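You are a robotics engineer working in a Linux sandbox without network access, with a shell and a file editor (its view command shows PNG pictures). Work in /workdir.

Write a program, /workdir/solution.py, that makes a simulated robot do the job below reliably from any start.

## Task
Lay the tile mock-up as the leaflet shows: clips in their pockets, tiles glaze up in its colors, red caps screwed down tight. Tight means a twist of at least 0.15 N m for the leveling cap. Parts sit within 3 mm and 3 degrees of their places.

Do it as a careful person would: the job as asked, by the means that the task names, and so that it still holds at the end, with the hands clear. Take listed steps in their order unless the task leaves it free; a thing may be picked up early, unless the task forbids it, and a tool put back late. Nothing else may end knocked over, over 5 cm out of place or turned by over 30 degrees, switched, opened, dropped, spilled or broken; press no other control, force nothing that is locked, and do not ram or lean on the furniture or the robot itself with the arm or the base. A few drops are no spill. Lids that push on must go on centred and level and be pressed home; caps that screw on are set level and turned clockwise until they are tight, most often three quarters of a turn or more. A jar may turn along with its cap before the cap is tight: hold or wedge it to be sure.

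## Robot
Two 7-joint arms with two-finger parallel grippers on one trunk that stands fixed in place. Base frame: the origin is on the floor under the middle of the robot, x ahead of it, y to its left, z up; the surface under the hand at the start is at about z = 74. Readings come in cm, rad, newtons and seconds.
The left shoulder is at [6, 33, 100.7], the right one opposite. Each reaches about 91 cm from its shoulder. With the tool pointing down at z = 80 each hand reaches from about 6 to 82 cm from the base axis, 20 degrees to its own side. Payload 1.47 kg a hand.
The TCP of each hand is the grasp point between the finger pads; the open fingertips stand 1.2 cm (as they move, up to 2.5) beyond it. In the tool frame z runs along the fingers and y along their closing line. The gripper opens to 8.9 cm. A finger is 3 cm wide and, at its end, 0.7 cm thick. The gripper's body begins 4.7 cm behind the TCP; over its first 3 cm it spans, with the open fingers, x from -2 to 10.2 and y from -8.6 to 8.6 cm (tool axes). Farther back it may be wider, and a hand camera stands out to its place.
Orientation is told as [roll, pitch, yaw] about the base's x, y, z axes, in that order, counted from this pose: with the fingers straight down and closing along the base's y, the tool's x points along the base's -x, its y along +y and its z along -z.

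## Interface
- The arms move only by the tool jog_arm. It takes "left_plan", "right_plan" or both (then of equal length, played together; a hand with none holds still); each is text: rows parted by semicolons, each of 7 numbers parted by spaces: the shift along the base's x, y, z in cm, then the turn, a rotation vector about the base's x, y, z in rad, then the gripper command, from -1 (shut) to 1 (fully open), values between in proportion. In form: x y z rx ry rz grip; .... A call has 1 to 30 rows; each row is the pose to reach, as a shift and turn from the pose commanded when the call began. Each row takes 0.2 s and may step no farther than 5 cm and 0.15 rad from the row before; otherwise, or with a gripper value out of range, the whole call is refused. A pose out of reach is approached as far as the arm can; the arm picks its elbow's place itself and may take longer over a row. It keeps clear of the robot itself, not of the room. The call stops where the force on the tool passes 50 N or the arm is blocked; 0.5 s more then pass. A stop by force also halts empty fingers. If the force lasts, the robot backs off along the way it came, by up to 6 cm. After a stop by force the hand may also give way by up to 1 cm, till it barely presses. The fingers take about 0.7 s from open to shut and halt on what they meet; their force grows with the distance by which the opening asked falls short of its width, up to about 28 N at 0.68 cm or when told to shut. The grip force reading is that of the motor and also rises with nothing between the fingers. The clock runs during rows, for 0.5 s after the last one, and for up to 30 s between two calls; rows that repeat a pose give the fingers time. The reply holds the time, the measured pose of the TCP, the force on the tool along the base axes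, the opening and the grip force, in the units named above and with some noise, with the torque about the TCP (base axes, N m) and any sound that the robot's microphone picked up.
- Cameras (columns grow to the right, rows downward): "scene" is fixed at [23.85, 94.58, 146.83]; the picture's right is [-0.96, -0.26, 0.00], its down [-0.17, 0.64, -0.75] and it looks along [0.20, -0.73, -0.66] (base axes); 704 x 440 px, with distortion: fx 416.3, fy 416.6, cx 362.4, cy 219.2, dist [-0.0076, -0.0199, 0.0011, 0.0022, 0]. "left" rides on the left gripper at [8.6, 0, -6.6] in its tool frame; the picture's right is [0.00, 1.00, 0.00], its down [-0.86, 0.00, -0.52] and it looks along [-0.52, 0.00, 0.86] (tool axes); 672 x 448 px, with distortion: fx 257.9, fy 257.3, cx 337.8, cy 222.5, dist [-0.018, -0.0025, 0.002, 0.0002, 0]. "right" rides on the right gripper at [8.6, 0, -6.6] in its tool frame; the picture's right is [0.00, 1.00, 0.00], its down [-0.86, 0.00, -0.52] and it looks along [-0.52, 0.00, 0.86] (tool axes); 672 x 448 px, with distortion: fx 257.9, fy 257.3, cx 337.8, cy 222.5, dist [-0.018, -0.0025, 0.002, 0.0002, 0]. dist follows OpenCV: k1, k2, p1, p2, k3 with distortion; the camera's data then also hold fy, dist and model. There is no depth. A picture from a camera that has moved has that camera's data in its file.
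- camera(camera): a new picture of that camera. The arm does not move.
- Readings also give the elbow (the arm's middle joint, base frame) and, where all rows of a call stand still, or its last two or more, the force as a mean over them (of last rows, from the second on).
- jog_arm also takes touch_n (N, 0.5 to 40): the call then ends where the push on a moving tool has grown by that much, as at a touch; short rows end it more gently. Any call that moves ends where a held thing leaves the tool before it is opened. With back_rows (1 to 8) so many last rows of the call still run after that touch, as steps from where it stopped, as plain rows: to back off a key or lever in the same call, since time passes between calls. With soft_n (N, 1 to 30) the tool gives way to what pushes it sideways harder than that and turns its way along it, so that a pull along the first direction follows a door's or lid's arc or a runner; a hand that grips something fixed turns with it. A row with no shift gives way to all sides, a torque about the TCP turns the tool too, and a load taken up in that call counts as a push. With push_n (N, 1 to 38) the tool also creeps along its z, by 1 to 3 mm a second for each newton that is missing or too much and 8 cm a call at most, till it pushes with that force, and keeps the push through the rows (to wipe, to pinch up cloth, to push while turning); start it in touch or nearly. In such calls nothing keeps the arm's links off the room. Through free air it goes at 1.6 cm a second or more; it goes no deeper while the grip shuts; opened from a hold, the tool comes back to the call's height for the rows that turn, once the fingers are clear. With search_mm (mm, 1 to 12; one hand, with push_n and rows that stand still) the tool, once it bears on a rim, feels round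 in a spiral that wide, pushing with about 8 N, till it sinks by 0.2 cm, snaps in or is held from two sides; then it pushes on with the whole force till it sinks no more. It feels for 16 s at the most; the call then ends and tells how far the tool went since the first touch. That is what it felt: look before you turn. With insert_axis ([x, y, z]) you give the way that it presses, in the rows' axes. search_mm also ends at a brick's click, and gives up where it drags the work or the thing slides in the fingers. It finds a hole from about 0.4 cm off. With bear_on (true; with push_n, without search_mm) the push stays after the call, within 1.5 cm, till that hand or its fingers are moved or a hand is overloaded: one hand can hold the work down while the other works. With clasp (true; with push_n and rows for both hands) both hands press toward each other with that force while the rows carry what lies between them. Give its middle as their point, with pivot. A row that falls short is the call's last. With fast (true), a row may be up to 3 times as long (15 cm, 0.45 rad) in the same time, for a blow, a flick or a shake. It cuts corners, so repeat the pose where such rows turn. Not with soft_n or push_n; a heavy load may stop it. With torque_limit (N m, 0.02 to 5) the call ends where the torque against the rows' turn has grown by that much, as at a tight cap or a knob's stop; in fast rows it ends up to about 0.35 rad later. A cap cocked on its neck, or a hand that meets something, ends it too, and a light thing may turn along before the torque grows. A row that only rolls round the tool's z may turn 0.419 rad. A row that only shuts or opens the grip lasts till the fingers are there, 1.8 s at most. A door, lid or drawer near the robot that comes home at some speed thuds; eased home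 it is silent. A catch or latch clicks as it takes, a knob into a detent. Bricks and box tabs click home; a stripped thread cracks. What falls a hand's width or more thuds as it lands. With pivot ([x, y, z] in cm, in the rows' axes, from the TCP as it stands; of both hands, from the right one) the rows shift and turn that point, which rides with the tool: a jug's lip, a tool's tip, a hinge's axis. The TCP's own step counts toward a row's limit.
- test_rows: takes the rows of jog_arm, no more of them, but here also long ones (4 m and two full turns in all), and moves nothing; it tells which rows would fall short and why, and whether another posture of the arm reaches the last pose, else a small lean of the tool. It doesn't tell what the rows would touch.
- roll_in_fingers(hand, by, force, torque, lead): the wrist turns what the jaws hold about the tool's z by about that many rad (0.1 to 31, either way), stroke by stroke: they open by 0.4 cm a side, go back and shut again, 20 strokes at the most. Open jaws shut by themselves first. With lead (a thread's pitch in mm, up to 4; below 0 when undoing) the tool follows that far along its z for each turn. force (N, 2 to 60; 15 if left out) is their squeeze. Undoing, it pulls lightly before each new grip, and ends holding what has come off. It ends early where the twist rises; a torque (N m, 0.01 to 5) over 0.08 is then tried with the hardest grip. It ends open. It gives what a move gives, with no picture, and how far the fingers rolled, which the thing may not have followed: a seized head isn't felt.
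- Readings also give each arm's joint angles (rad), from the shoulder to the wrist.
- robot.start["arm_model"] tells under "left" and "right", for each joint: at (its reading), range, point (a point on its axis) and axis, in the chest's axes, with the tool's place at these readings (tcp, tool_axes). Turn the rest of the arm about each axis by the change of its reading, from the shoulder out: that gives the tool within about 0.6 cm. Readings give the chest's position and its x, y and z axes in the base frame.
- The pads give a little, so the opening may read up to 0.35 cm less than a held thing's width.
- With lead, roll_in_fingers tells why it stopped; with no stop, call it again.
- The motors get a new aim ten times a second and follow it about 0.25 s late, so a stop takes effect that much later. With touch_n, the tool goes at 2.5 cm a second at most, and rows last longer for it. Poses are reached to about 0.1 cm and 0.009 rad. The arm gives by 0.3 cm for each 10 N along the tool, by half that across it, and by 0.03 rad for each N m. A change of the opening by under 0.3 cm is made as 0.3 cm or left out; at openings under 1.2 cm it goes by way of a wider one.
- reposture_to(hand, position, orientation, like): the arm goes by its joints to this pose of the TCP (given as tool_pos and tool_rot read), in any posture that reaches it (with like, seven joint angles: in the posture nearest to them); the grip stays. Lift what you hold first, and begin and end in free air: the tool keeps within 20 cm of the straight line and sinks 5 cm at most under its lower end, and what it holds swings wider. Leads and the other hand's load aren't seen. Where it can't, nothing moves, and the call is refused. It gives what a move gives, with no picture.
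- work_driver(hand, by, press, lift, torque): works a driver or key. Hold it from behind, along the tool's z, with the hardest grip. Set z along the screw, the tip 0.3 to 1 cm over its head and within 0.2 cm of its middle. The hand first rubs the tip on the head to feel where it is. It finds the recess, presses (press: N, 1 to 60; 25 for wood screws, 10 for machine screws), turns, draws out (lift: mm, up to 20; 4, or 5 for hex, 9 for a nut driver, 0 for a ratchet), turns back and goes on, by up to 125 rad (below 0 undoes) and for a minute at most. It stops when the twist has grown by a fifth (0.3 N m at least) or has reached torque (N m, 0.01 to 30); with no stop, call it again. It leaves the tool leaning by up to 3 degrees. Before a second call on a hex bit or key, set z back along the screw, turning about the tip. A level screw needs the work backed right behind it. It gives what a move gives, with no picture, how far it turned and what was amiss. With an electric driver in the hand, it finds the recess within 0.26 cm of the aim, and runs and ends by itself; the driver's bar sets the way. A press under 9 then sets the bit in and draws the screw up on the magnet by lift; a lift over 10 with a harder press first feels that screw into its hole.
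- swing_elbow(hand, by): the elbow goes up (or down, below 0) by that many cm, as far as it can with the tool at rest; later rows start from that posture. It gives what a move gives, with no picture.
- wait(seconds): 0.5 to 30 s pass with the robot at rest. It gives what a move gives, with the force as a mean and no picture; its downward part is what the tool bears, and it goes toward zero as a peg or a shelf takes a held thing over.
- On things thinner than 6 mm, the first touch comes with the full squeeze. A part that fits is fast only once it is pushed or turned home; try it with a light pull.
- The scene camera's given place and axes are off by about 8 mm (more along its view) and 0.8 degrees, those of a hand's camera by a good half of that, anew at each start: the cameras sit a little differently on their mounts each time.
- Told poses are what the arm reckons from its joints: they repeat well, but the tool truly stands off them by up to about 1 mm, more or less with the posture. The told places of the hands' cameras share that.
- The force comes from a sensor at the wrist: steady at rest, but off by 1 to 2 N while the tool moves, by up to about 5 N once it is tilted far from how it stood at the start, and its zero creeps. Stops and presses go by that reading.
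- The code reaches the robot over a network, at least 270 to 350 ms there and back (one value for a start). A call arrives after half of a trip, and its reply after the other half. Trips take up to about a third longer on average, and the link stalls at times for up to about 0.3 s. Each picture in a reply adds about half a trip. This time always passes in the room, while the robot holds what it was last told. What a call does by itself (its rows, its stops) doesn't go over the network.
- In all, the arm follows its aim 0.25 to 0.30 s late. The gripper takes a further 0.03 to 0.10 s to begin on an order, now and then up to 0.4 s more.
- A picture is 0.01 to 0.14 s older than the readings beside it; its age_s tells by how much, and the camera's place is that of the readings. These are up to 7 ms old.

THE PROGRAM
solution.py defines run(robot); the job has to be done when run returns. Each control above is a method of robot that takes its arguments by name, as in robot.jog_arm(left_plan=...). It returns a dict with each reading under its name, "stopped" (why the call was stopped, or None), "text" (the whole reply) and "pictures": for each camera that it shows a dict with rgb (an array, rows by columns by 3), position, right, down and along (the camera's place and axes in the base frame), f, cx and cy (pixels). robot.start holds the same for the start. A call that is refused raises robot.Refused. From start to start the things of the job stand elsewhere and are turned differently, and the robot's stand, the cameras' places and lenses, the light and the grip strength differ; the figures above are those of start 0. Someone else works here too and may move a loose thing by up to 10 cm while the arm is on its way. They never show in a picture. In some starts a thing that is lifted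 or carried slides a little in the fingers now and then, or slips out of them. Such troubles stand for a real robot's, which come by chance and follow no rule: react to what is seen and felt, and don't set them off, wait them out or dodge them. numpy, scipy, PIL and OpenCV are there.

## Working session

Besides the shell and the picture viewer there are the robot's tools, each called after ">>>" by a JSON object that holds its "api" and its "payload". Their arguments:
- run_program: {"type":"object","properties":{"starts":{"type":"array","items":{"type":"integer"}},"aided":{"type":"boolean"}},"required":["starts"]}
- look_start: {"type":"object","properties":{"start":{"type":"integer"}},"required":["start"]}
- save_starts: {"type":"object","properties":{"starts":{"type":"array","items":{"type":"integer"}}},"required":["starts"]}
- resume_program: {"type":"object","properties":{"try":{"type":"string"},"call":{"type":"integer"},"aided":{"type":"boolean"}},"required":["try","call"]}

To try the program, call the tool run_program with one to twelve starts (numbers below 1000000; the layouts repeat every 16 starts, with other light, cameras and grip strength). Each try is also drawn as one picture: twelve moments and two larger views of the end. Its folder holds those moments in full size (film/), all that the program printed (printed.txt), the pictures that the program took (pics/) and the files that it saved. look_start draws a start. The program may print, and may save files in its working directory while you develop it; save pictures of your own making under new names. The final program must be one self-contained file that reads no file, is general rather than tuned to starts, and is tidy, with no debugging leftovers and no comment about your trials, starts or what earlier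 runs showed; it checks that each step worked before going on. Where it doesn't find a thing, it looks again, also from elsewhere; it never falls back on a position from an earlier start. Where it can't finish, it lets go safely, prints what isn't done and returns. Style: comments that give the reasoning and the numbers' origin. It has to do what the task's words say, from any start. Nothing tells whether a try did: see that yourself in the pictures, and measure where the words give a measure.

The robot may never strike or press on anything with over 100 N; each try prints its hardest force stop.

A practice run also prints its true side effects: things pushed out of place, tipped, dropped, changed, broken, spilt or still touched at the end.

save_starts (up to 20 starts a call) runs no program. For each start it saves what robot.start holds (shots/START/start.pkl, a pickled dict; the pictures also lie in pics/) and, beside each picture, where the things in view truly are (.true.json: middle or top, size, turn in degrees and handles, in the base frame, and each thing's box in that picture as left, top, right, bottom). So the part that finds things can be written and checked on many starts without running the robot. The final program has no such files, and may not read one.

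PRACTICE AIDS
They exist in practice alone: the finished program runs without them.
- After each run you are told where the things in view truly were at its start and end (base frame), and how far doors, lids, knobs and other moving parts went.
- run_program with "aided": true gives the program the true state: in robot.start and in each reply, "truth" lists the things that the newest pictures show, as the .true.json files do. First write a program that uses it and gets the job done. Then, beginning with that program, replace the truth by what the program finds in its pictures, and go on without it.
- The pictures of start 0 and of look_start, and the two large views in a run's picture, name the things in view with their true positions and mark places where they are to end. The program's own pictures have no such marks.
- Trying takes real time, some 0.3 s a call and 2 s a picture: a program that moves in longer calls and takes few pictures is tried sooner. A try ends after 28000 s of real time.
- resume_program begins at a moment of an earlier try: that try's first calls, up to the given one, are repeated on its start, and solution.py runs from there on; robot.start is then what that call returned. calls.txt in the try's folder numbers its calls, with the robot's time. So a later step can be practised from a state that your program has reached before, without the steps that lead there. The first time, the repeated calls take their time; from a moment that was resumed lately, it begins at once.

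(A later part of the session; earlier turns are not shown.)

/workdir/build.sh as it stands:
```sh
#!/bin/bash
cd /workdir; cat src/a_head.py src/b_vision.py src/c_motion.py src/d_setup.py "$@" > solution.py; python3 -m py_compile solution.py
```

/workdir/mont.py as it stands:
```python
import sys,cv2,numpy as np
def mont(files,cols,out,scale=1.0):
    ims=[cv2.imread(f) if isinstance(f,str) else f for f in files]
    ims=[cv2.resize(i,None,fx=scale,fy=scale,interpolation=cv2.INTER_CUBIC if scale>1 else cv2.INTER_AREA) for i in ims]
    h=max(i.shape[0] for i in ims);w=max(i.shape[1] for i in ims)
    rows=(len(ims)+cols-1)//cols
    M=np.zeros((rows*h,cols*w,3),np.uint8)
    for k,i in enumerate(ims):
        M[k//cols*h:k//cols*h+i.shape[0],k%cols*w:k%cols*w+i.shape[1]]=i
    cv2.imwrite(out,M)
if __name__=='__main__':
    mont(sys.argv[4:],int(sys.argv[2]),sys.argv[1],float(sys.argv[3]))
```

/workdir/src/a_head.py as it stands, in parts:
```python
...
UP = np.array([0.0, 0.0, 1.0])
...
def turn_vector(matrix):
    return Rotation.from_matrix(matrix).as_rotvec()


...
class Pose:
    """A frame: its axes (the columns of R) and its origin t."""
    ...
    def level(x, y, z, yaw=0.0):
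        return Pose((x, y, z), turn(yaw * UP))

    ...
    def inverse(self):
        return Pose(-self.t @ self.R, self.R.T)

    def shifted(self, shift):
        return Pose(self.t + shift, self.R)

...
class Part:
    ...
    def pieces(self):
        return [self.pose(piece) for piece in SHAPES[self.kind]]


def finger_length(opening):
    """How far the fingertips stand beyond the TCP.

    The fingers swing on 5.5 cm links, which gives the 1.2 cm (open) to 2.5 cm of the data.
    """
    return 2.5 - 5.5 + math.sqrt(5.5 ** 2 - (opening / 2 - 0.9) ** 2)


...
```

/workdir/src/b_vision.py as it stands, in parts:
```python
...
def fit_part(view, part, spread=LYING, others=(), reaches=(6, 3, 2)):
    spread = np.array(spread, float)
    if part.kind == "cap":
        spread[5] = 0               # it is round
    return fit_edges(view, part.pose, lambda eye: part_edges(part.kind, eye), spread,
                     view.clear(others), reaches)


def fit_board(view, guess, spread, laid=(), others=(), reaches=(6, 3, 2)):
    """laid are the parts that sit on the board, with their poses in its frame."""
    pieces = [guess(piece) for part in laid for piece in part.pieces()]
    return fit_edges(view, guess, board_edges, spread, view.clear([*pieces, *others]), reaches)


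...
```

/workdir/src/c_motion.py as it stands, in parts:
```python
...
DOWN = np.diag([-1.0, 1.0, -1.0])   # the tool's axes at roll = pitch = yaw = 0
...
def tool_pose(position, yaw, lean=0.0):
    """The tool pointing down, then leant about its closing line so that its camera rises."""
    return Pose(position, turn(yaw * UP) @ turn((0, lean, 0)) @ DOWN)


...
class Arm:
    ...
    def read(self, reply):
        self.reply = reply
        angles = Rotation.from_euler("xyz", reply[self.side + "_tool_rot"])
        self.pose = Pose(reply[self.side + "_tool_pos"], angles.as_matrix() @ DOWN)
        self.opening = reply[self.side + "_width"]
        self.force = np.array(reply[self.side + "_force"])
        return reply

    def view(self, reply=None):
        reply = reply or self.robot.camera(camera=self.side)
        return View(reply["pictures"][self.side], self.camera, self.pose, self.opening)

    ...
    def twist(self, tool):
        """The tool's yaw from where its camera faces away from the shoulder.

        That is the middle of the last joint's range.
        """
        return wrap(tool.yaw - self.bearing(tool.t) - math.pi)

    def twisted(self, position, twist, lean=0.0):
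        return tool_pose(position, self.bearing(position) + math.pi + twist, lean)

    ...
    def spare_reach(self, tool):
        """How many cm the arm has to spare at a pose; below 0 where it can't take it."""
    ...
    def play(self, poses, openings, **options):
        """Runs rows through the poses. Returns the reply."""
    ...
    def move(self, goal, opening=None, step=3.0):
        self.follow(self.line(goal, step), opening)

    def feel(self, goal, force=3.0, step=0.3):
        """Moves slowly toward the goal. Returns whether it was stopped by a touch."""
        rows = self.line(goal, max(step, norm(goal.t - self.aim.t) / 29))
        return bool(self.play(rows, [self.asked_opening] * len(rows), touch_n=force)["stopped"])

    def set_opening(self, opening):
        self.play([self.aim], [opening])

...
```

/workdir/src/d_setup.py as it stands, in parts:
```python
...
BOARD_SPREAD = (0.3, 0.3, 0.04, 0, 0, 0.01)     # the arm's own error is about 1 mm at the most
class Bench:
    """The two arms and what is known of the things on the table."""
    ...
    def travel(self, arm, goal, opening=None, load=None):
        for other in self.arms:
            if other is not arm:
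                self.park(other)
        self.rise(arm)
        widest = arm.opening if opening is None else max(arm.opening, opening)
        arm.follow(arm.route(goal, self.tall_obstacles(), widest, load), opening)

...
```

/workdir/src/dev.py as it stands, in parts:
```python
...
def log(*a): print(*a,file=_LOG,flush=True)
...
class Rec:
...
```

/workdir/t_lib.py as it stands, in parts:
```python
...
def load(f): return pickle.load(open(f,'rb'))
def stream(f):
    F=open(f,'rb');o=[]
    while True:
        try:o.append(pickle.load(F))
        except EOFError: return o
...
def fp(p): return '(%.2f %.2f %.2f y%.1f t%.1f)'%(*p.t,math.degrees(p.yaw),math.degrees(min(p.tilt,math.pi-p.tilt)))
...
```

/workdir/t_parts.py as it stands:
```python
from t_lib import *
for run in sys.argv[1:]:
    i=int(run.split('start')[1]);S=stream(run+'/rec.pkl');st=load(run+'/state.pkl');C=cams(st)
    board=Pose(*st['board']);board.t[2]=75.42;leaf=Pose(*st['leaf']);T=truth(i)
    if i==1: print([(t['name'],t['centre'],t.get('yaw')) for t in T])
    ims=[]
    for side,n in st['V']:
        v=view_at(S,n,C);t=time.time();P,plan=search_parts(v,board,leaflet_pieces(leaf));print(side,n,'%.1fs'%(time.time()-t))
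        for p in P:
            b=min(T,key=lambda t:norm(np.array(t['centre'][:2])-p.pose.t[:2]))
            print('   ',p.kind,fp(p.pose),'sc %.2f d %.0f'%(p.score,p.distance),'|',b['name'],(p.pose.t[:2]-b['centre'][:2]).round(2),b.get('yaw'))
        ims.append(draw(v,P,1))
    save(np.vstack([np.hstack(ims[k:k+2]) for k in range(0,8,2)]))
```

View /workdir/v/a.png

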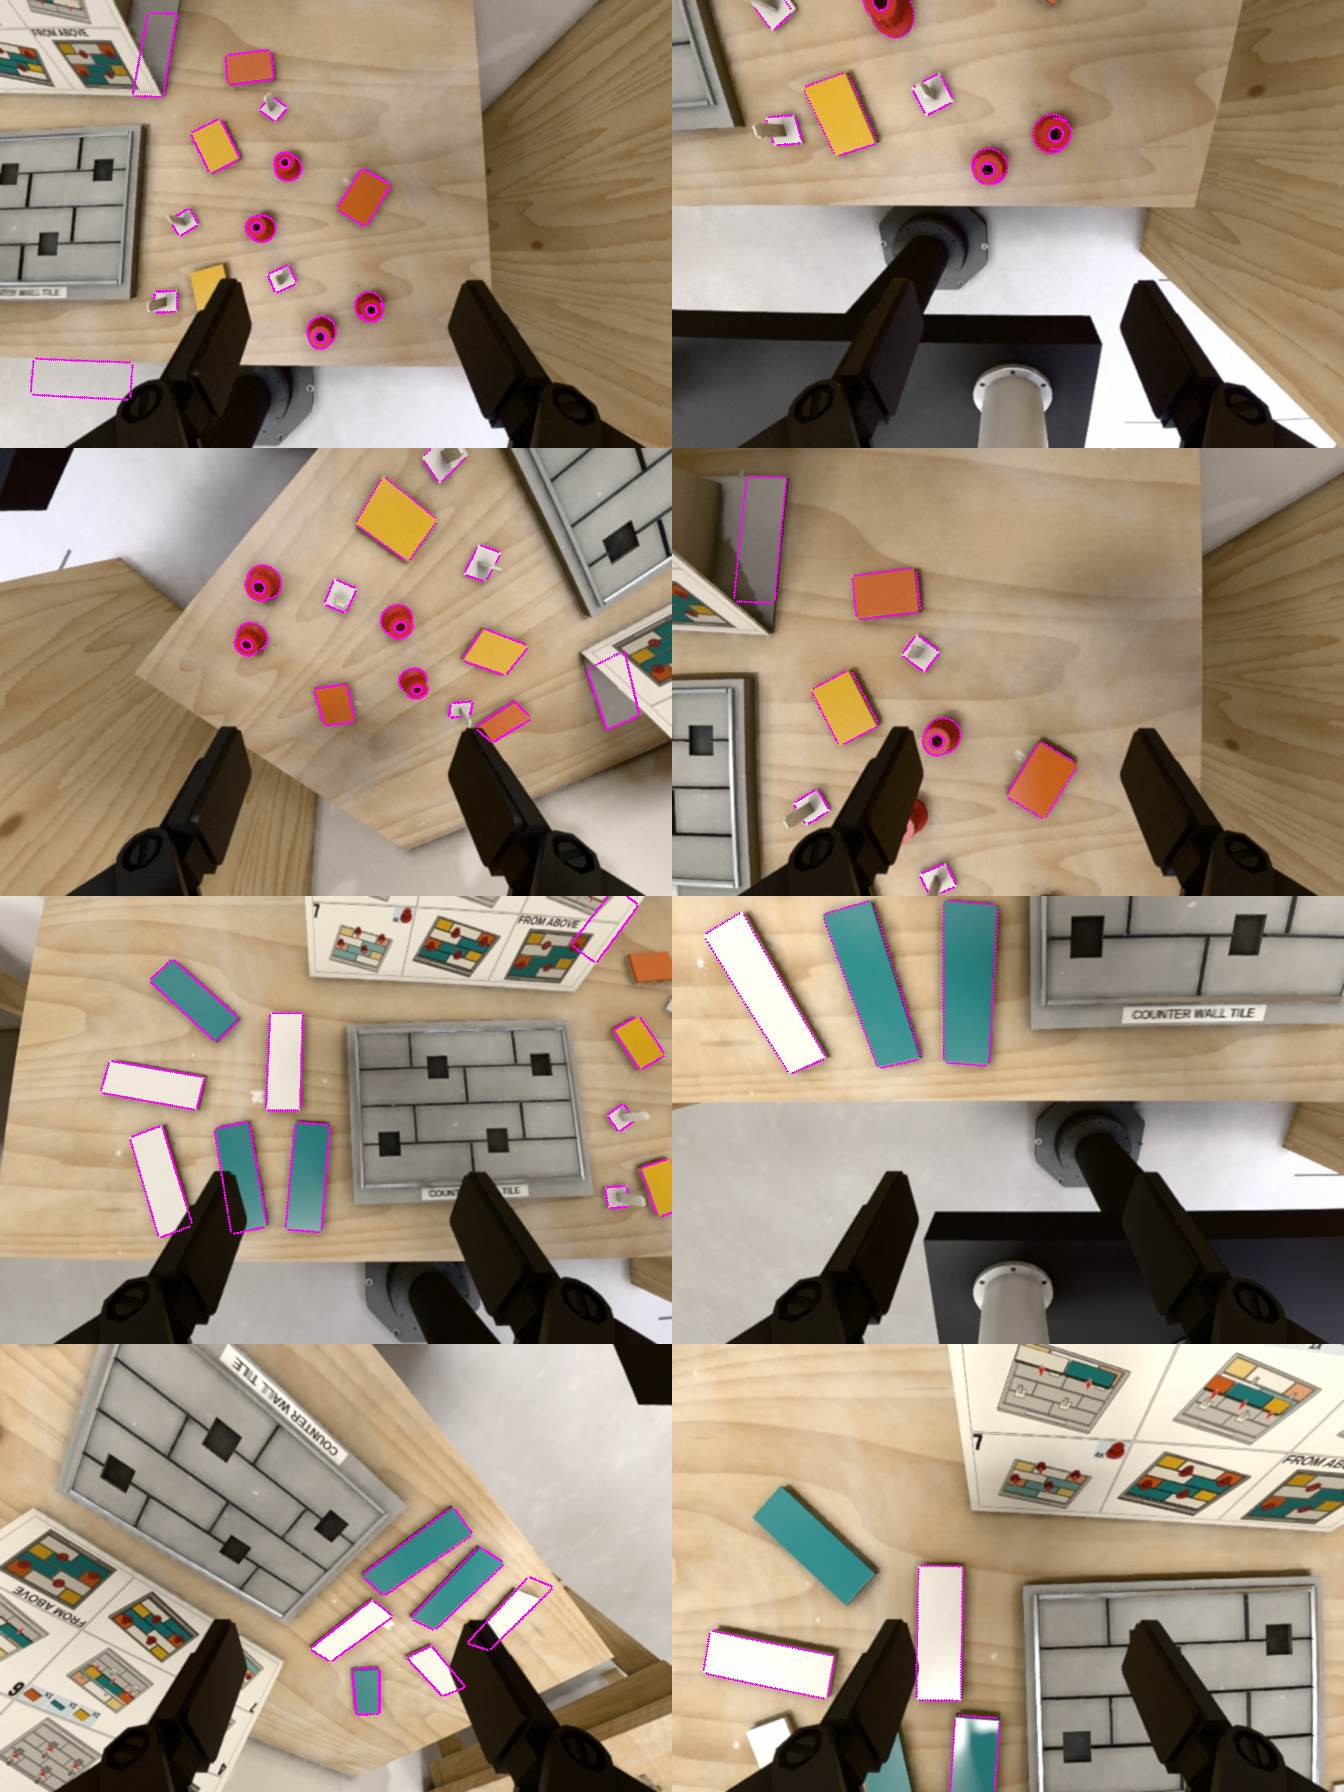

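```bash
cd /workdir
cat > embed.py <<'E'
# embed.py state.pkl -> src/x_state.py
import sys,base64,pickle
open('src/x_state.py','w').write('import base64 as _b64\nSTATE=_pk.loads(_b64.b64decode(%r))\n'%base64.b64encode(open(sys.argv[1],'rb').read()))
E
python3 - <<'E'
import pickle
s=pickle.load(open('/workdir/shots/6/start.pkl','rb'))
st=pickle.load(open('/workdir/runs/008_start6/state.pkl','rb'));st['arm_model']=s['arm_model']
pickle.dump(st,open('/workdir/v/st6.pkl','wb'))
E
python3 embed.py v/st6.pkl
cat > src/x_exp.py <<'E'
def restore(robot):
    robot.start=dict(robot.start);robot.start.setdefault('arm_model',STATE['arm_model'])
    b=Bench(robot);b.board=Pose(*STATE['board']);b.leaflet=Pose(*STATE['leaf'])
    for a in b.arms:
        a.camera.mount,a.camera.wood=STATE['cams'][a.side];a.camera.calibrated=True
    return b
def pick(b,arm,part,yaw,width,tip,opening):
    def tool(): return tool_pose(part.pose.t+(tip+finger_length(width))*UP,part.pose.yaw+yaw)
    b.travel(arm,tool().shifted(6*UP),opening)
    f=fit_part(arm.view(),part);log('fit',fp(f.pose),f.share,f.count,f.spread.round(3));part.pose=f.pose
    arm.move(tool().shifted(2.5*UP));arm.move(tool())
    arm.set_opening(0);hold=arm.pose.inverse()*part.pose
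    log('hold',hold.t.round(2),turn_vector(DOWN@hold.R).round(3))
    arm.view()
    arm.move(arm.aim.shifted(6*UP))
    return hold
def inhand(arm,part,hold,v,spread=(.3,.3,.3,.1,.1,.1)):
    f=fit_part(v,Part(part.kind,arm.pose*hold),spread);h=arm.pose.inverse()*f.pose
    log('inhand',h.t.round(2),turn_vector(DOWN@h.R).round(3),f.share,f.count,f.spread.round(3));return h
def nearest(arm,pose,hold):
    return min(((pose*Pose.level(0,0,0,k*math.pi))*hold.inverse() for k in (0,1)),key=lambda t:abs(arm.twist(t)))
E
cat > src/x_e1.py <<'E'
def run(robot):
    log(list(robot.start))
    robot=Rec(robot);b=restore(robot);L,R=b.arms
    try:
        for (x,y,yaw),pk,off in (((49.8,-24.2,25),(-3.9,5.5),0),((46.3,-7.3,3),(3.9,-5.5),0.12)):
            clip=Part('clip',Pose.level(x,y,b.table,math.radians(yaw)))
            hold=pick(b,R,clip,math.pi,.36,1.8,3.0)
            inhand(R,clip,hold,R.view())
            goal=nearest(R,b.board*Pose((*pk,0)),hold)
            b.travel(R,goal.shifted(6*UP));R.move(goal.shifted(1.2*UP))
            v=R.view();h=inhand(R,clip,hold,v);h=inhand(R,clip,hold,v,(.3,.3,.02,.01,.02,.02))
            f=fit_board(v,b.board,BOARD_SPREAD,others=Part('clip',R.pose*h).pieces());log('board',fp(f.pose),f.share,f.count,f.spread.round(3))
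            goal=nearest(R,f.pose*Pose((pk[0]+off,pk[1]+off,0)),h);log('goal',fp(goal))
            R.move(goal.shifted(.5*UP))
            R.feel(goal.shifted(-.7*UP),4,.1);log('dz',R.pose.t-goal.t)
            R.play([R.aim]*5,[0]*5,push_n=6);log('dz',R.pose.t-goal.t)
            R.view()
            R.play([R.aim]*5,[0]*5,push_n=10,search_mm=3);log('dz',R.pose.t-goal.t)
            v=R.view();inhand(R,clip,hold,v)
            R.set_opening(3);R.move(R.aim.shifted(5*UP));v=R.view()
            f=fit_board(v,b.board,BOARD_SPREAD);c=fit_part(v,Part('clip',f.pose*Pose((*pk,-.3))),(.3,.3,.3,.1,.1,.1));log('clip on board',fp(f.pose.inverse()*c.pose),c.share,c.spread.round(3))
    except Exception: log(_tb.format_exc());print('FAILED')
E
./build.sh src/dev.py src/x_state.py src/x_exp.py src/x_e1.py
```

```text
(no output)
```

>>> {"api": "resume_program", "payload": {"try": "008_start6", "call": 28}}

```text
start 6: the program ran to its end; ended at 70 s after 10 calls; force stops 0; side effects: tm clip2 is still touched; picture: runs/009_start6/film.png
truly, at the start (base frame, cm): mock-up board middle [59.3, 14.7, 74.9], turned -88.0 degrees; half tile middle [47.7, -14.3, 74.5], turned 16.0 degrees; wall tile middle [62.9, 61.2, 74.5], turned -100.0 degrees; half tile middle [82.9, -18.0, 74.5], turned 97.0 degrees; wall tile middle [66.5, 41.4, 74.5], turned -1.0 degrees; wall tile middle [49.5, 47.4, 74.5], turned 12.0 degrees; half tile middle [61.9, -36.1, 74.5], turned 149.0 degrees; wall tile middle [49.6, 37.7, 74.5], turned -4.0 degrees; half tile middle [69.7, -13.4, 74.5], turned -152.0 degrees; wall tile middle [76.5, 55.8, 74.5], turned -133.0 degrees; wall tile middle [49.0, 58.9, 74.5], turned 21.0 degrees; leveling clip middle [58.0, -9.3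, 75.9], turned 32.0 degrees; leveling clip middle [76.1, -21.9, 75.9], turned 144.0 degrees; leveling clip middle [49.8, -24.2, 75.9], turned 25.0 degrees; leveling clip middle [46.3, -7.3, 75.9], turned -177.0 degrees; leveling cap middle [42.3, -30.1, 75.3], turned -12.0 degrees
truly, at the end (base frame, cm): mock-up board middle [59.3, 14.7, 74.9], turned -88.0 degrees; half tile middle [47.7, -14.3, 74.5], turned 16.0 degrees; wall tile middle [62.9, 61.2, 74.5], turned -100.0 degrees; half tile middle [82.9, -18.0, 74.5], turned 97.0 degrees; wall tile middle [66.5, 41.4, 74.5], turned -1.0 degrees; wall tile middle [49.5, 47.4, 74.5], turned 12.0 degrees; half tile middle [61.9, -36.1, 74.5], turned 149.0 degrees; wall tile middle [49.6, 37.7, 74.5], turned -4.0 degrees; half tile middle [69.7, -13.4, 74.5], turned -152.0 degrees; wall tile middle [76.5, 55.8, 74.5], turned -133.0 degrees; wall tile middle [49.0, 58.9, 74.5], turned 21.0 degrees; leveling clip middle [58.0, -9.3, 75.9], turned 32.0 degrees; leveling clip middle [76.1, -21.9, 75.9], turned 144.0 degrees; leveling clip middle [62.3, 11.3, 83.2], turned 82.0 degrees; leveling clip middle [46.3, -7.3, 75.9], turned -177.0 degrees; leveling cap middle [42.3, -30.1, 75.3], turned -12.0 degrees
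FAILED
```

```bash
cd /workdir && cut -c1-260 runs/009_start6/log.txt; ls runs/009_start6/pics
```

```text
['stopped', 'text', 'clock', 'left_tool_pos', 'left_tool_rot', 'left_force', 'left_moment', 'left_width', 'left_gripper_force', 'left_joint angles', 'left_elbow', 'right_tool_pos', 'right_tool_rot', 'right_force', 'right_moment', 'right_width', 'right_gripper_
  #1 58s jog_ r  [49.75, -24.16, 84.36] [0.004, -0.002, -2.703] F [-0.1, 0.0, -0.1] M [0.0, -0.02, 0.0] w 3.0 el 129 q7 -0.155  
  #2 camera right 
fit (49.79 -24.21 74.02 y24.3 t0.0) 1.0 48 [0.018 0.016 0.    0.    0.    0.015]
  #3 59s jog_ r  [49.78, -24.11, 80.82] [0.004, -0.002, -2.711] F [0.2, 0.6, 0.4] M [-0.08, 0.01, -0.01] w 3.0 el 128 q7 -0.086  
  #4 60s jog_ r  [49.81, -24.12, 78.38] [0.004, 0.0, -2.716] F [-0.3, 0.5, 0.2] M [-0.07, -0.04, 0.0] w 3.0 el 128 q7 -0.016  
  #5 62s jog_ r  [49.79, -24.14, 78.38] [0.005, 0.0, -2.719] F [0.1, 0.5, 0.2] M [-0.07, 0.02, 0.0] w 0.32 el 128 q7 -0.014  
hold [-0.03  0.04  4.36] [-0.    -0.008 -3.14 ]
  #6 camera right 
  #7 64s jog_ r  [49.72, -24.16, 84.35] [0.004, 0.0, -2.718] F [-0.4, 0.2, -0.1] M [-0.03, -0.06, 0.01] w 0.32 el 129 q7 -0.134  
  #8 camera right 
inhand [-0.05 -0.05  4.34] [-0.008  0.013 -3.135] 0.6060606060606061 20 [0.19  0.034 0.252 0.062 0.093 0.023]
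  #9 68s jog_ r  [62.45, 11.37, 85.71] [0.004, 0.0, -1.703] F [0.1, 0.4, -0.4] M [-0.05, 0.01, 0.0] w 0.32 el 105 q7 -0.677  {'right hand out of reach, approached as far as the arm can': 'row 10 (row 10: the arm is stretched; short by 0.5 cm and 0.0 rad)'}
  #10 70s jog_ r  [62.4, 11.35, 85.61] [0.005, 0.0, -1.703] F [-0.1, 0.3, 0.3] M [-0.05, -0.02, -0.01] w 0.32 el 106 q7 -0.674  {'right hand out of reach, approached as far as the arm can': 'row 1 (row 1: the arm is stretched; short by 2.7 cm and 0.052 rad)'}
Traceback (most recent call last):
  File "solution.py", line 1192, in run
    b.travel(R,goal.shifted(6*UP));R.move(goal.shifted(1.2*UP))
    ~~~~~~~~^^^^^^^^^^^^^^^^^^^^^^
  File "solution.py", line 1031, in travel
    arm.follow(arm.route(goal, self.tall_obstacles(), widest, load), opening)
    ~~~~~~~~~~^^^^^^^^^^^^^^^^^^^^^^^^^^^^^^^^^^^^^^^^^^^^^^^^^^^^^^^^^^^^^^^
  File "solution.py", line 916, in follow
    raise Setback(f"{self.side} arm falls short of {poses[-1].t.round(1)}")
<run_path>.Setback: right arm falls short of [65.3 18.9 85.8]

040_right.json
040_right.png
045_right.json
045_right.png
047_right.json
047_right.png
```

```bash
cd /workdir && sed -i 's/(-3.9,5.5),0)/(11.6,5.5),0)/' src/x_e1.py && ./build.sh src/dev.py src/x_state.py src/x_exp.py src/x_e1.py && python3 - <<'E'
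from t_lib import *
S=stream('runs/009_start6/rec.pkl')
class R: start=load('shots/6/start.pkl')
a=Arm(R,'right')
for i in (9,10):
    a.read(S[i][2]);print(a.spare_reach(a.pose),S[i][2]['right_joint angles'],a.shoulder)
E
python3 mont.py v/a.png 2 1.4 runs/009_start6/pics/04{0,5,7}_right.png
```

```text
-1.5531282235671142 [0.571, 1.276, 0.536, 0.382, -0.513, 1.531, -0.677] [  6.   -32.99 100.7 ]
-1.4693687377576197 [0.557, 1.213, 0.443, 0.497, -0.419, 1.471, -0.674] [  6.   -32.99 100.7 ]
```

>>> {"api": "resume_program", "payload": {"try": "008_start6", "call": 28}}

```text
start 6: the program ran to its end; ended at 111 s after 40 calls; force stops 0; side effects: none; picture: runs/010_start6/film.png
truly, at the start (base frame, cm): mock-up board middle [59.3, 14.7, 74.9], turned -88.0 degrees; half tile middle [47.7, -14.3, 74.5], turned 16.0 degrees; wall tile middle [62.9, 61.2, 74.5], turned -100.0 degrees; half tile middle [82.9, -18.0, 74.5], turned 97.0 degrees; wall tile middle [66.5, 41.4, 74.5], turned -1.0 degrees; wall tile middle [49.5, 47.4, 74.5], turned 12.0 degrees; half tile middle [61.9, -36.1, 74.5], turned 149.0 degrees; wall tile middle [49.6, 37.7, 74.5], turned -4.0 degrees; half tile middle [69.7, -13.4, 74.5], turned -152.0 degrees; wall tile middle [76.5, 55.8, 74.5], turned -133.0 degrees; wall tile middle [49.0, 58.9, 74.5], turned 21.0 degrees; leveling clip middle [58.0, -9.3, 75.9], turned 32.0 degrees; leveling clip middle [76.1, -21.9, 75.9], turned 144.0 degrees; leveling clip middle [49.8, -24.2, 75.9], turned 25.0 degrees; leveling clip middle [46.3, -7.3, 75.9], turned -177.0 degrees; leveling cap middle [42.3, -30.1, 75.3], turned -12.0 degrees
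truly, at the end (base frame, cm): mock-up board middle [59.2, 14.6, 74.9], turned -89.0 degrees; half tile middle [47.7, -14.3, 74.5], turned 16.0 degrees; wall tile middle [62.9, 61.2, 74.5], turned -100.0 degrees; half tile middle [82.9, -18.0, 74.5], turned 97.0 degrees; wall tile middle [66.5, 41.4, 74.5], turned -1.0 degrees; wall tile middle [49.5, 47.4, 74.5], turned 12.0 degrees; half tile middle [61.9, -36.1, 74.5], turned 149.0 degrees; wall tile middle [49.6, 37.7, 74.5], turned -4.0 degrees; half tile middle [69.7, -13.4, 74.5], turned -152.0 degrees; wall tile middle [76.5, 55.8, 74.5], turned -133.0 degrees; wall tile middle [49.0, 58.9, 74.5], turned 21.0 degrees; leveling clip middle [58.0, -9.3, 75.9], turned 32.0 degrees; leveling clip middle [76.1, -21.9, 75.9], turned 144.0 degrees; leveling clip middle [65.5, 3.1, 76.9], turned 92.0 degrees; leveling clip middle [54.4, 10.5, 76.9], turned -89.0 degrees; leveling cap middle [42.3, -30.1, 75.3], turned -12.0 degrees
```

```bash
cd /workdir && tail -n +2 runs/010_start6/log.txt | cut -c1-330; python3 mont.py v/a.png 3 0.9 $(ls runs/010_start6/pics/*_right.png | head -9)
```

```text
  #1 57s jog_ r  [49.78, -24.15, 84.33] [0.001, 0.003, -2.702] F [-0.2, 0.3, -0.2] M [-0.05, -0.02, -0.02] w 3.0 el 129 q7 -0.161  
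  #2 camera right 
fit (49.78 -24.20 74.02 y24.4 t0.0) 1.0 48 [0.019 0.015 0.    0.    0.    0.015]
  #3 59s jog_ r  [49.74, -24.11, 80.9] [0.004, -0.002, -2.718] F [-0.1, 0.2, 0.2] M [-0.03, -0.01, 0.0] w 3.0 el 128 q7 -0.084  
  #4 60s jog_ r  [49.81, -24.13, 78.42] [0.004, -0.002, -2.718] F [0.3, 0.3, -0.1] M [-0.04, 0.03, 0.0] w 3.0 el 128 q7 -0.016  
  #5 61s jog_ r  [49.76, -24.12, 78.35] [0.004, -0.002, -2.718] F [-0.1, 0.5, -0.2] M [-0.09, -0.01, 0.0] w 0.32 el 128 q7 -0.016  
hold [-0.01  0.07  4.33] [-3.00e-03 -6.00e-03 -3.14e+00]
  #6 camera right 
  #7 63s jog_ r  [49.75, -24.15, 84.36] [0.002, -0.002, -2.718] F [0.0, 0.2, -0.2] M [-0.03, 0.01, 0.0] w 0.32 el 129 q7 -0.134  
  #8 camera right 
inhand [ 0.01 -0.05  4.32] [-3.000e-03  9.000e-03 -3.139e+00] 0.6060606060606061 20 [0.19  0.033 0.253 0.06  0.093 0.023]
  #9 66s jog_ r  [65.81, 3.38, 85.88] [0.009, -0.004, -1.543] F [-0.1, 0.0, 0.3] M [0.03, -0.04, -0.01] w 0.32 el 111 q7 -0.85  
  #10 68s jog_ r  [65.77, 3.38, 81.03] [0.01, -0.002, -1.543] F [-0.2, 0.6, 0.3] M [-0.08, -0.04, 0.01] w 0.32 el 110 q7 -0.831  
  #11 camera right 
inhand [ 0.21 -0.01  4.24] [ 0.018  0.017 -3.136] 1.0 35 [0.096 0.013 0.073 0.038 0.074 0.017]
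inhand [ 0.17 -0.01  4.32] [0.005 0.004 3.14 ] 1.0 34 [0.033 0.013 0.019 0.01  0.02  0.012]
board (59.95 14.73 75.43 y-88.1 t0.0) 0.9722222222222222 175 [0.009 0.008 0.009 0.    0.    0.001]
goal (65.84 3.16 79.75 y-88.0 t0.2)
  #12 69s jog_ r  [65.82, 3.27, 80.32] [0.009, 0.0, -1.534] F [-0.4, 0.2, 0.2] M [-0.02, -0.08, 0.0] w 0.32 el 110 q7 -0.84  
  #13 72s jog_ r {'touch_n': 4} [65.85, 3.24, 79.33] [0.007, -0.002, -1.534] F [-1.0, 0.4, 3.2] M [-0.05, 0.03, 0.0] w 0.32 el 110 q7 -0.84  
dz [ 0.00529762  0.07714506 -0.4217055 ]
  #14 74s jog_ r {'push_n': 6} [65.89, 3.25, 79.33] [0.009, -0.002, -1.536] F [-2.3, -0.3, 6.3] M [-0.12, 0.07, -0.02] w 0.32 el 110 q7 -0.84  
dz [ 0.04529762  0.08714506 -0.4217055 ]
  #15 camera right 
  #16 81s jog_ r {'push_n': 10, 'search_mm': 3} [65.42, 2.99, 79.39] [0.026, 0.007, -1.541] F [-0.7, 0.4, 1.1] M [-0.03, -0.03, -0.02] w 0.36 el 111 q7 -0.812 STOP {'the right tool went since the first touch': [-0.45, -0.26, 0.05], 'stopped in row 5 (right hand)': 'it sank and bears again, or is held from two sides; the commande
dz [-0.42470238 -0.17285494 -0.3617055 ]
  #17 camera right 
inhand [0.03 0.   4.23] [ 2.000e-03  3.200e-02 -3.139e+00] 0.9696969696969697 32 [0.1   0.014 0.079 0.038 0.078 0.02 ]
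  #18 83s jog_ r  [65.42, 2.99, 79.38] [0.026, 0.007, -1.541] F [-0.4, 0.3, 0.2] M [-0.03, -0.06, -0.01] w 3.0 el 111 q7 -0.812  
  #19 84s jog_ r  [65.44, 2.96, 84.34] [0.026, 0.007, -1.541] F [-0.4, 0.9, -0.6] M [-0.12, -0.06, -0.01] w 3.0 el 113 q7 -0.831  
  #20 camera right 
clip on board (11.67 5.43 -0.34 y0.2 t1.1) 1.0 [0.072 0.017 0.121 0.043 0.024 0.018]
  #21 88s jog_ r  [46.32, -7.32, 84.31] [-0.002, -0.002, -3.089] F [0.3, 0.2, 0.0] M [-0.01, 0.04, 0.0] w 3.0 el 128 q7 0.623  
  #22 camera right 
fit (46.31 -7.26 74.02 y3.6 t0.0) 1.0 49 [0.017 0.016 0.    0.    0.    0.014]
  #23 90s jog_ r  [46.31, -7.25, 80.77] [0.004, 0.004, -3.08] F [0.2, -0.1, 0.1] M [0.03, 0.01, 0.01] w 3.0 el 127 q7 0.667  
  #24 91s jog_ r  [46.39, -7.15, 78.26] [0.004, 0.004, -3.079] F [-0.1, 0.4, 0.3] M [-0.03, -0.01, -0.01] w 3.0 el 126 q7 0.723  
  #25 92s jog_ r  [46.32, -7.25, 78.2] [0.004, 0.004, -3.079] F [0.0, 0.1, 0.2] M [0.01, -0.01, -0.01] w 0.32 el 126 q7 0.721  
hold [-0.03 -0.01  4.18] [-0.006  0.006  3.141]
  #26 camera right 
  #27 94s jog_ r  [46.29, -7.33, 84.19] [0.004, 0.002, -3.08] F [-0.3, -0.1, -0.3] M [0.01, -0.06, 0.0] w 0.32 el 128 q7 0.635  
  #28 camera right 
inhand [-0.02 -0.12  4.17] [ 0.006 -0.07   3.134] 0.59375 19 [0.189 0.032 0.253 0.046 0.092 0.023]
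  #29 98s jog_ r  [54.62, 10.6, 85.54] [0.01, 0.002, -1.539] F [-0.1, 0.0, -0.5] M [0.01, -0.04, -0.01] w 0.32 el 117 q7 -0.599  
  #30 99s jog_ r  [54.58, 10.64, 80.73] [0.004, 0.005, -1.541] F [-0.1, 0.0, -0.5] M [0.01, -0.02, 0.0] w 0.32 el 116 q7 -0.585  
  #31 camera right 
inhand [0.27 0.01 4.05] [-0.05   0.022  3.14 ] 1.0 35 [0.093 0.012 0.073 0.037 0.074 0.017]
inhand [0.22 0.01 4.17] [ 0.006 -0.007 -3.141] 1.0 35 [0.033 0.014 0.019 0.01  0.02  0.012]
board (59.80 14.61 75.42 y-88.6 t0.0) 0.9251700680272109 272 [0.009 0.004 0.006 0.    0.    0.001]
goal (54.50 10.22 79.59 y-88.6 t0.3)
  #32 100s jog_ r  [54.54, 10.19, 80.19] [0.004, 0.007, -1.548] F [-0.1, 0.8, 0.0] M [-0.12, -0.01, -0.01] w 0.32 el 116 q7 -0.576  
  #33 102s jog_ r {'touch_n': 4} [54.53, 10.2, 80.01] [0.002, 0.007, -1.548] F [-0.4, 0.3, 0.7] M [-0.04, -0.05, 0.0] w 0.32 el 116 q7 -0.576 STOP 
dz [ 0.02709862 -0.02378896  0.41957477]
  #34 104s jog_ r {'push_n': 6} [54.57, 10.25, 80.01] [0.004, 0.005, -1.548] F [-1.5, -1.0, 6.2] M [-0.19, 0.01, -0.01] w 0.32 el 115 q7 -0.576  
dz [0.06709862 0.02621104 0.41957477]
  #35 camera right 
  #36 108s jog_ r {'push_n': 10, 'search_mm': 3} [54.47, 10.36, 79.22] [0.003, 0.017, -1.548] F [-0.1, 0.3, 0.9] M [0.02, 0.07, 0.02] w 0.32 el 115 q7 -0.574 STOP {'the right tool went since the first touch': [-0.12, 0.1, -0.79], 'stopped in row 5 (right hand)': 'it sank and bears again, or is held from two sides; the commanded 
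dz [-0.03290138  0.13621104 -0.37042523]
  #37 camera right 
inhand [ 0.09 -0.    4.07] [ 0.032 -0.015 -3.139] 0.9705882352941176 33 [0.097 0.013 0.077 0.037 0.077 0.018]
  #38 109s jog_ r  [54.47, 10.36, 79.21] [0.003, 0.017, -1.548] F [0.3, 0.0, 0.1] M [0.02, 0.04, 0.01] w 3.0 el 115 q7 -0.574  
  #39 110s jog_ r  [54.45, 10.45, 84.22] [0.003, 0.017, -1.548] F [-0.1, 0.6, -0.2] M [-0.08, -0.03, -0.01] w 3.0 el 117 q7 -0.595  
  #40 camera right 
clip on board (3.95 -5.44 -0.30 y0.1 t0.6) 1.0 [0.068 0.016 0.117 0.042 0.022 0.018]
```

View /workdir/v/a.png

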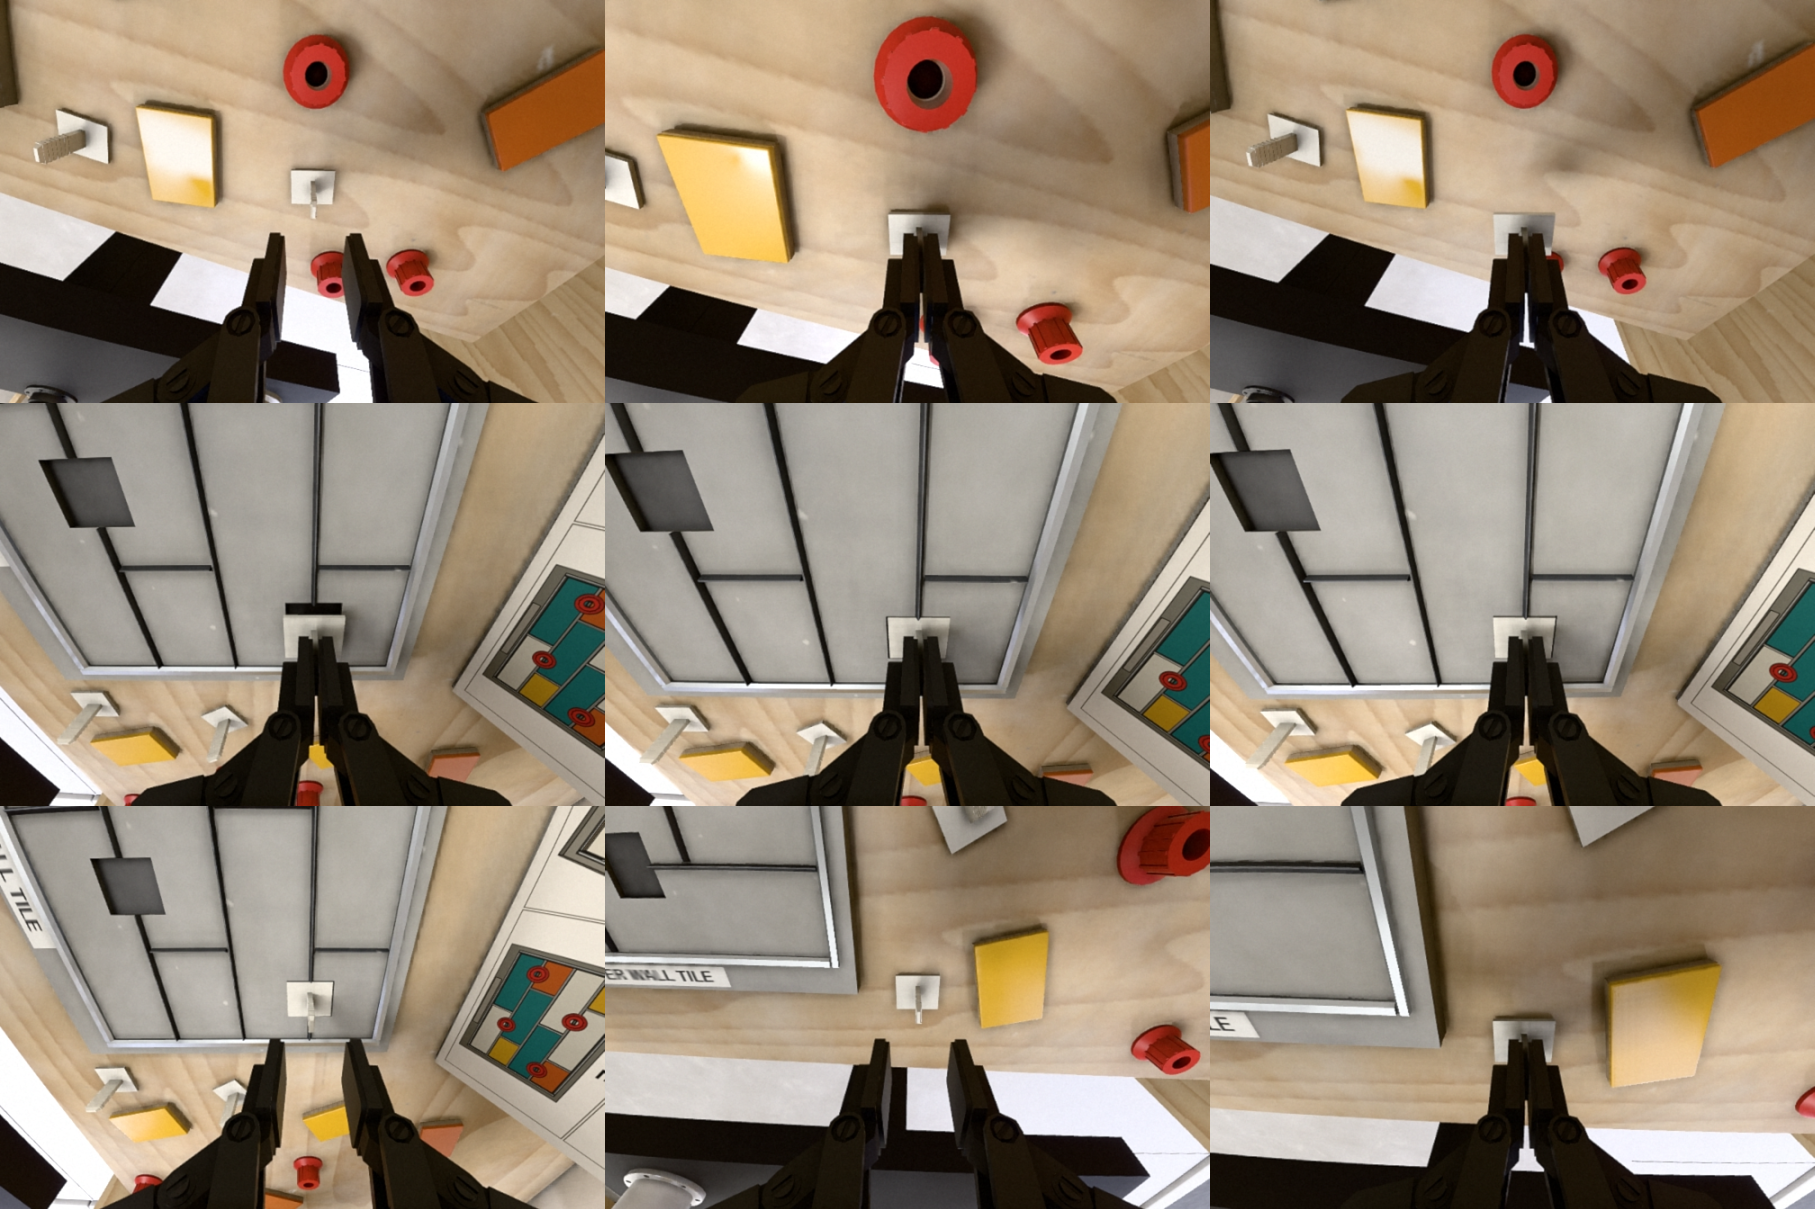

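```bash
cd /workdir
cat > src/x_e2.py <<'E'
def pick2(b,arm,part,yaw,width,tip,opening,lean=0):
    def tool():
        t=tool_pose((0,0,0),part.pose.yaw+yaw,lean)
        return t.shifted(part.pose.t+(tip+1.5*abs(math.sin(lean)))*UP-t((0,0,finger_length(width))))
    b.travel(arm,tool().shifted(6*UP),opening)
    f=fit_part(arm.view(),part);log('fit',fp(f.pose),f.share,f.count,f.spread.round(3));part.pose=f.pose
    arm.move(tool().shifted(2.5*UP));arm.move(tool())
    arm.set_opening(0);hold=arm.pose.inverse()*part.pose
    log('hold',hold.t.round(2),turn_vector(DOWN@hold.R).round(3))
    arm.view()
    arm.move(arm.aim.shifted(6*UP));robot_.wait(seconds=.5)
    return hold
def run(robot):
    global robot_
    robot_=robot=Rec(robot);b=restore(robot);L,R=b.arms
    b.board=Pose.level(59.8,14.6,75.42,math.radians(-88.6))
    b.laid=[Part('clip',Pose((*p,-.4))) for p in((11.6,5.5),(3.9,-5.5))]
    try:
        for arm,kind,(x,y,yaw),gy,w,tip,lean,cell,off in ((R,'orange',(61.8,-36.1,149),math.pi/2,7.25,.1,.25,(11.625,8.25),.15),(L,'teal',(49.5,37.7,176),0,5,.45,0,(7.75,2.75),-.15)):
            part=Part(kind,Pose.level(x,y,b.table,math.radians(yaw)))
            gy=min((gy,gy+math.pi),key=lambda g:abs(arm.twist(tool_pose(part.pose.t,part.pose.yaw+g))))
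            hold=pick2(b,arm,part,gy,w,tip,min(w+2,8.9),lean)
            inhand(arm,part,hold,arm.view())
            goal=nearest(arm,b.board*Pose((*cell,0)),hold);log('spare',arm.spare_reach(goal.shifted(6*UP)))
            b.travel(arm,goal.shifted(6*UP))
            v=arm.view();h=inhand(arm,part,hold,v);h=inhand(arm,part,hold,v,(.3,.3,.02,.01,.02,.02))
            f=fit_board(v,b.board,BOARD_SPREAD,b.laid,others=Part(kind,arm.pose*h).pieces());log('board',fp(f.pose),f.share,f.count,f.spread.round(3));b.board=f.pose
            goal=nearest(arm,f.pose*Pose((cell[0],cell[1]+off,0)),h);log('goal',fp(goal))
            arm.move(goal.shifted(4*UP));arm.view()
            arm.feel(goal.shifted(1*UP),5,.4);arm.view()
            arm.feel(goal.shifted(-.3*UP),4,.1);log('dz',arm.pose.t-goal.t)
            arm.view()
            arm.play([arm.aim],[arm.opening+.8]);arm.view();arm.move(arm.aim.shifted(6*UP));v=arm.view()
            b.laid.append(Part(kind,Pose((*cell,0))))
            f=fit_board(v,b.board,BOARD_SPREAD,b.laid);c=fit_part(v,Part(kind,f.pose*Pose((*cell,0))),(.3,.3,.3,.1,.1,.1));log('on board',fp(f.pose.inverse()*c.pose),c.share,c.spread.round(3))
        cap=Part('cap',Pose.level(57.05,-20.85,b.table,0))
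        hold=pick2(b,R,cap,math.pi,3,1.0,5.5)
        inhand(R,cap,hold,R.view())
        goal=R.twisted(b.board((11.6,5.5,3.5))+hold.t[2]*UP,-1.0)
        b.travel(R,goal.shifted(2*UP))
        v=R.view();h=inhand(R,cap,hold,v)
        f=fit_board(v,b.board,BOARD_SPREAD,b.laid,others=Part('cap',R.pose*h).pieces());log('board',fp(f.pose),f.share,f.count,f.spread.round(3));b.board=f.pose
        goal=Pose(b.board((11.6,5.5,3.5))-goal.R@hold.t,goal.R);log('goal',fp(goal))
        R.move(goal.shifted(.5*UP));R.view()
        R.feel(goal.shifted(-3*UP),4,.15);log('dz',R.pose.t-goal.t);R.view()
    except Exception: log(_tb.format_exc());print('FAILED')
E
./build.sh src/dev.py src/x_state.py src/x_exp.py src/x_e2.py; tail -3 runs/010_start6/calls.txt
```

```text
66 109.2 s jog_arm
67 110.4 s jog_arm
68 110.7 s camera
```

>>> {"api": "resume_program", "payload": {"try": "010_start6", "call": 68}}

```text
start 6: the program ran to its end; ended at 192 s after 59 calls; force stops 0; side effects: tm cap3 is still touched; picture: runs/011_start6/film.png
truly, at the start (base frame, cm): mock-up board middle [59.3, 14.7, 74.9], turned -88.0 degrees; half tile middle [47.7, -14.3, 74.5], turned 16.0 degrees; wall tile middle [62.9, 61.2, 74.5], turned -100.0 degrees; half tile middle [82.9, -18.0, 74.5], turned 97.0 degrees; wall tile middle [66.5, 41.4, 74.5], turned -1.0 degrees; wall tile middle [49.5, 47.4, 74.5], turned 12.0 degrees; half tile middle [61.9, -36.1, 74.5], turned 149.0 degrees; wall tile middle [49.6, 37.7, 74.5], turned -4.0 degrees; half tile middle [69.7, -13.4, 74.5], turned -152.0 degrees; wall tile middle [76.5, 55.8, 74.5], turned -133.0 degrees; wall tile middle [49.0, 58.9, 74.5], turned 21.0 degrees; leveling clip middle [58.0, -9.3, 75.9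], turned 32.0 degrees; leveling clip middle [76.1, -21.9, 75.9], turned 144.0 degrees; leveling clip middle [49.8, -24.2, 75.9], turned 25.0 degrees; leveling clip middle [46.3, -7.3, 75.9], turned -177.0 degrees; leveling cap middle [42.3, -30.1, 75.3], turned -12.0 degrees
truly, at the end (base frame, cm): mock-up board middle [59.2, 14.6, 74.9], turned -89.0 degrees; half tile middle [47.7, -14.3, 74.5], turned 16.0 degrees; wall tile middle [62.9, 61.2, 74.5], turned -100.0 degrees; half tile middle [82.9, -18.0, 74.5], turned 97.0 degrees; wall tile middle [66.5, 41.4, 74.5], turned -1.0 degrees; wall tile middle [49.5, 47.4, 74.5], turned 12.0 degrees; half tile middle [68.4, 3.1, 75.9], turned 91.0 degrees; wall tile middle [62.6, 6.8, 75.9], turned -89.0 degrees; half tile middle [69.7, -13.4, 74.5], turned -152.0 degrees; wall tile middle [76.5, 55.8, 74.5], turned -133.0 degrees; wall tile middle [49.0, 58.9, 74.5], turned 21.0 degrees; leveling clip middle [58.0, -9.3, 75.9], turned 32.0 degrees; leveling clip middle [76.1, -21.9, 75.9], turned 144.0 degrees; leveling clip middle [65.5, 3.2, 77.0], turned 91.0 degrees; leveling clip middle [54.4, 10.5, 76.9], turned -89.0 degrees; leveling cap middle [42.3, -30.1, 75.3], turned -12.0 degrees
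```

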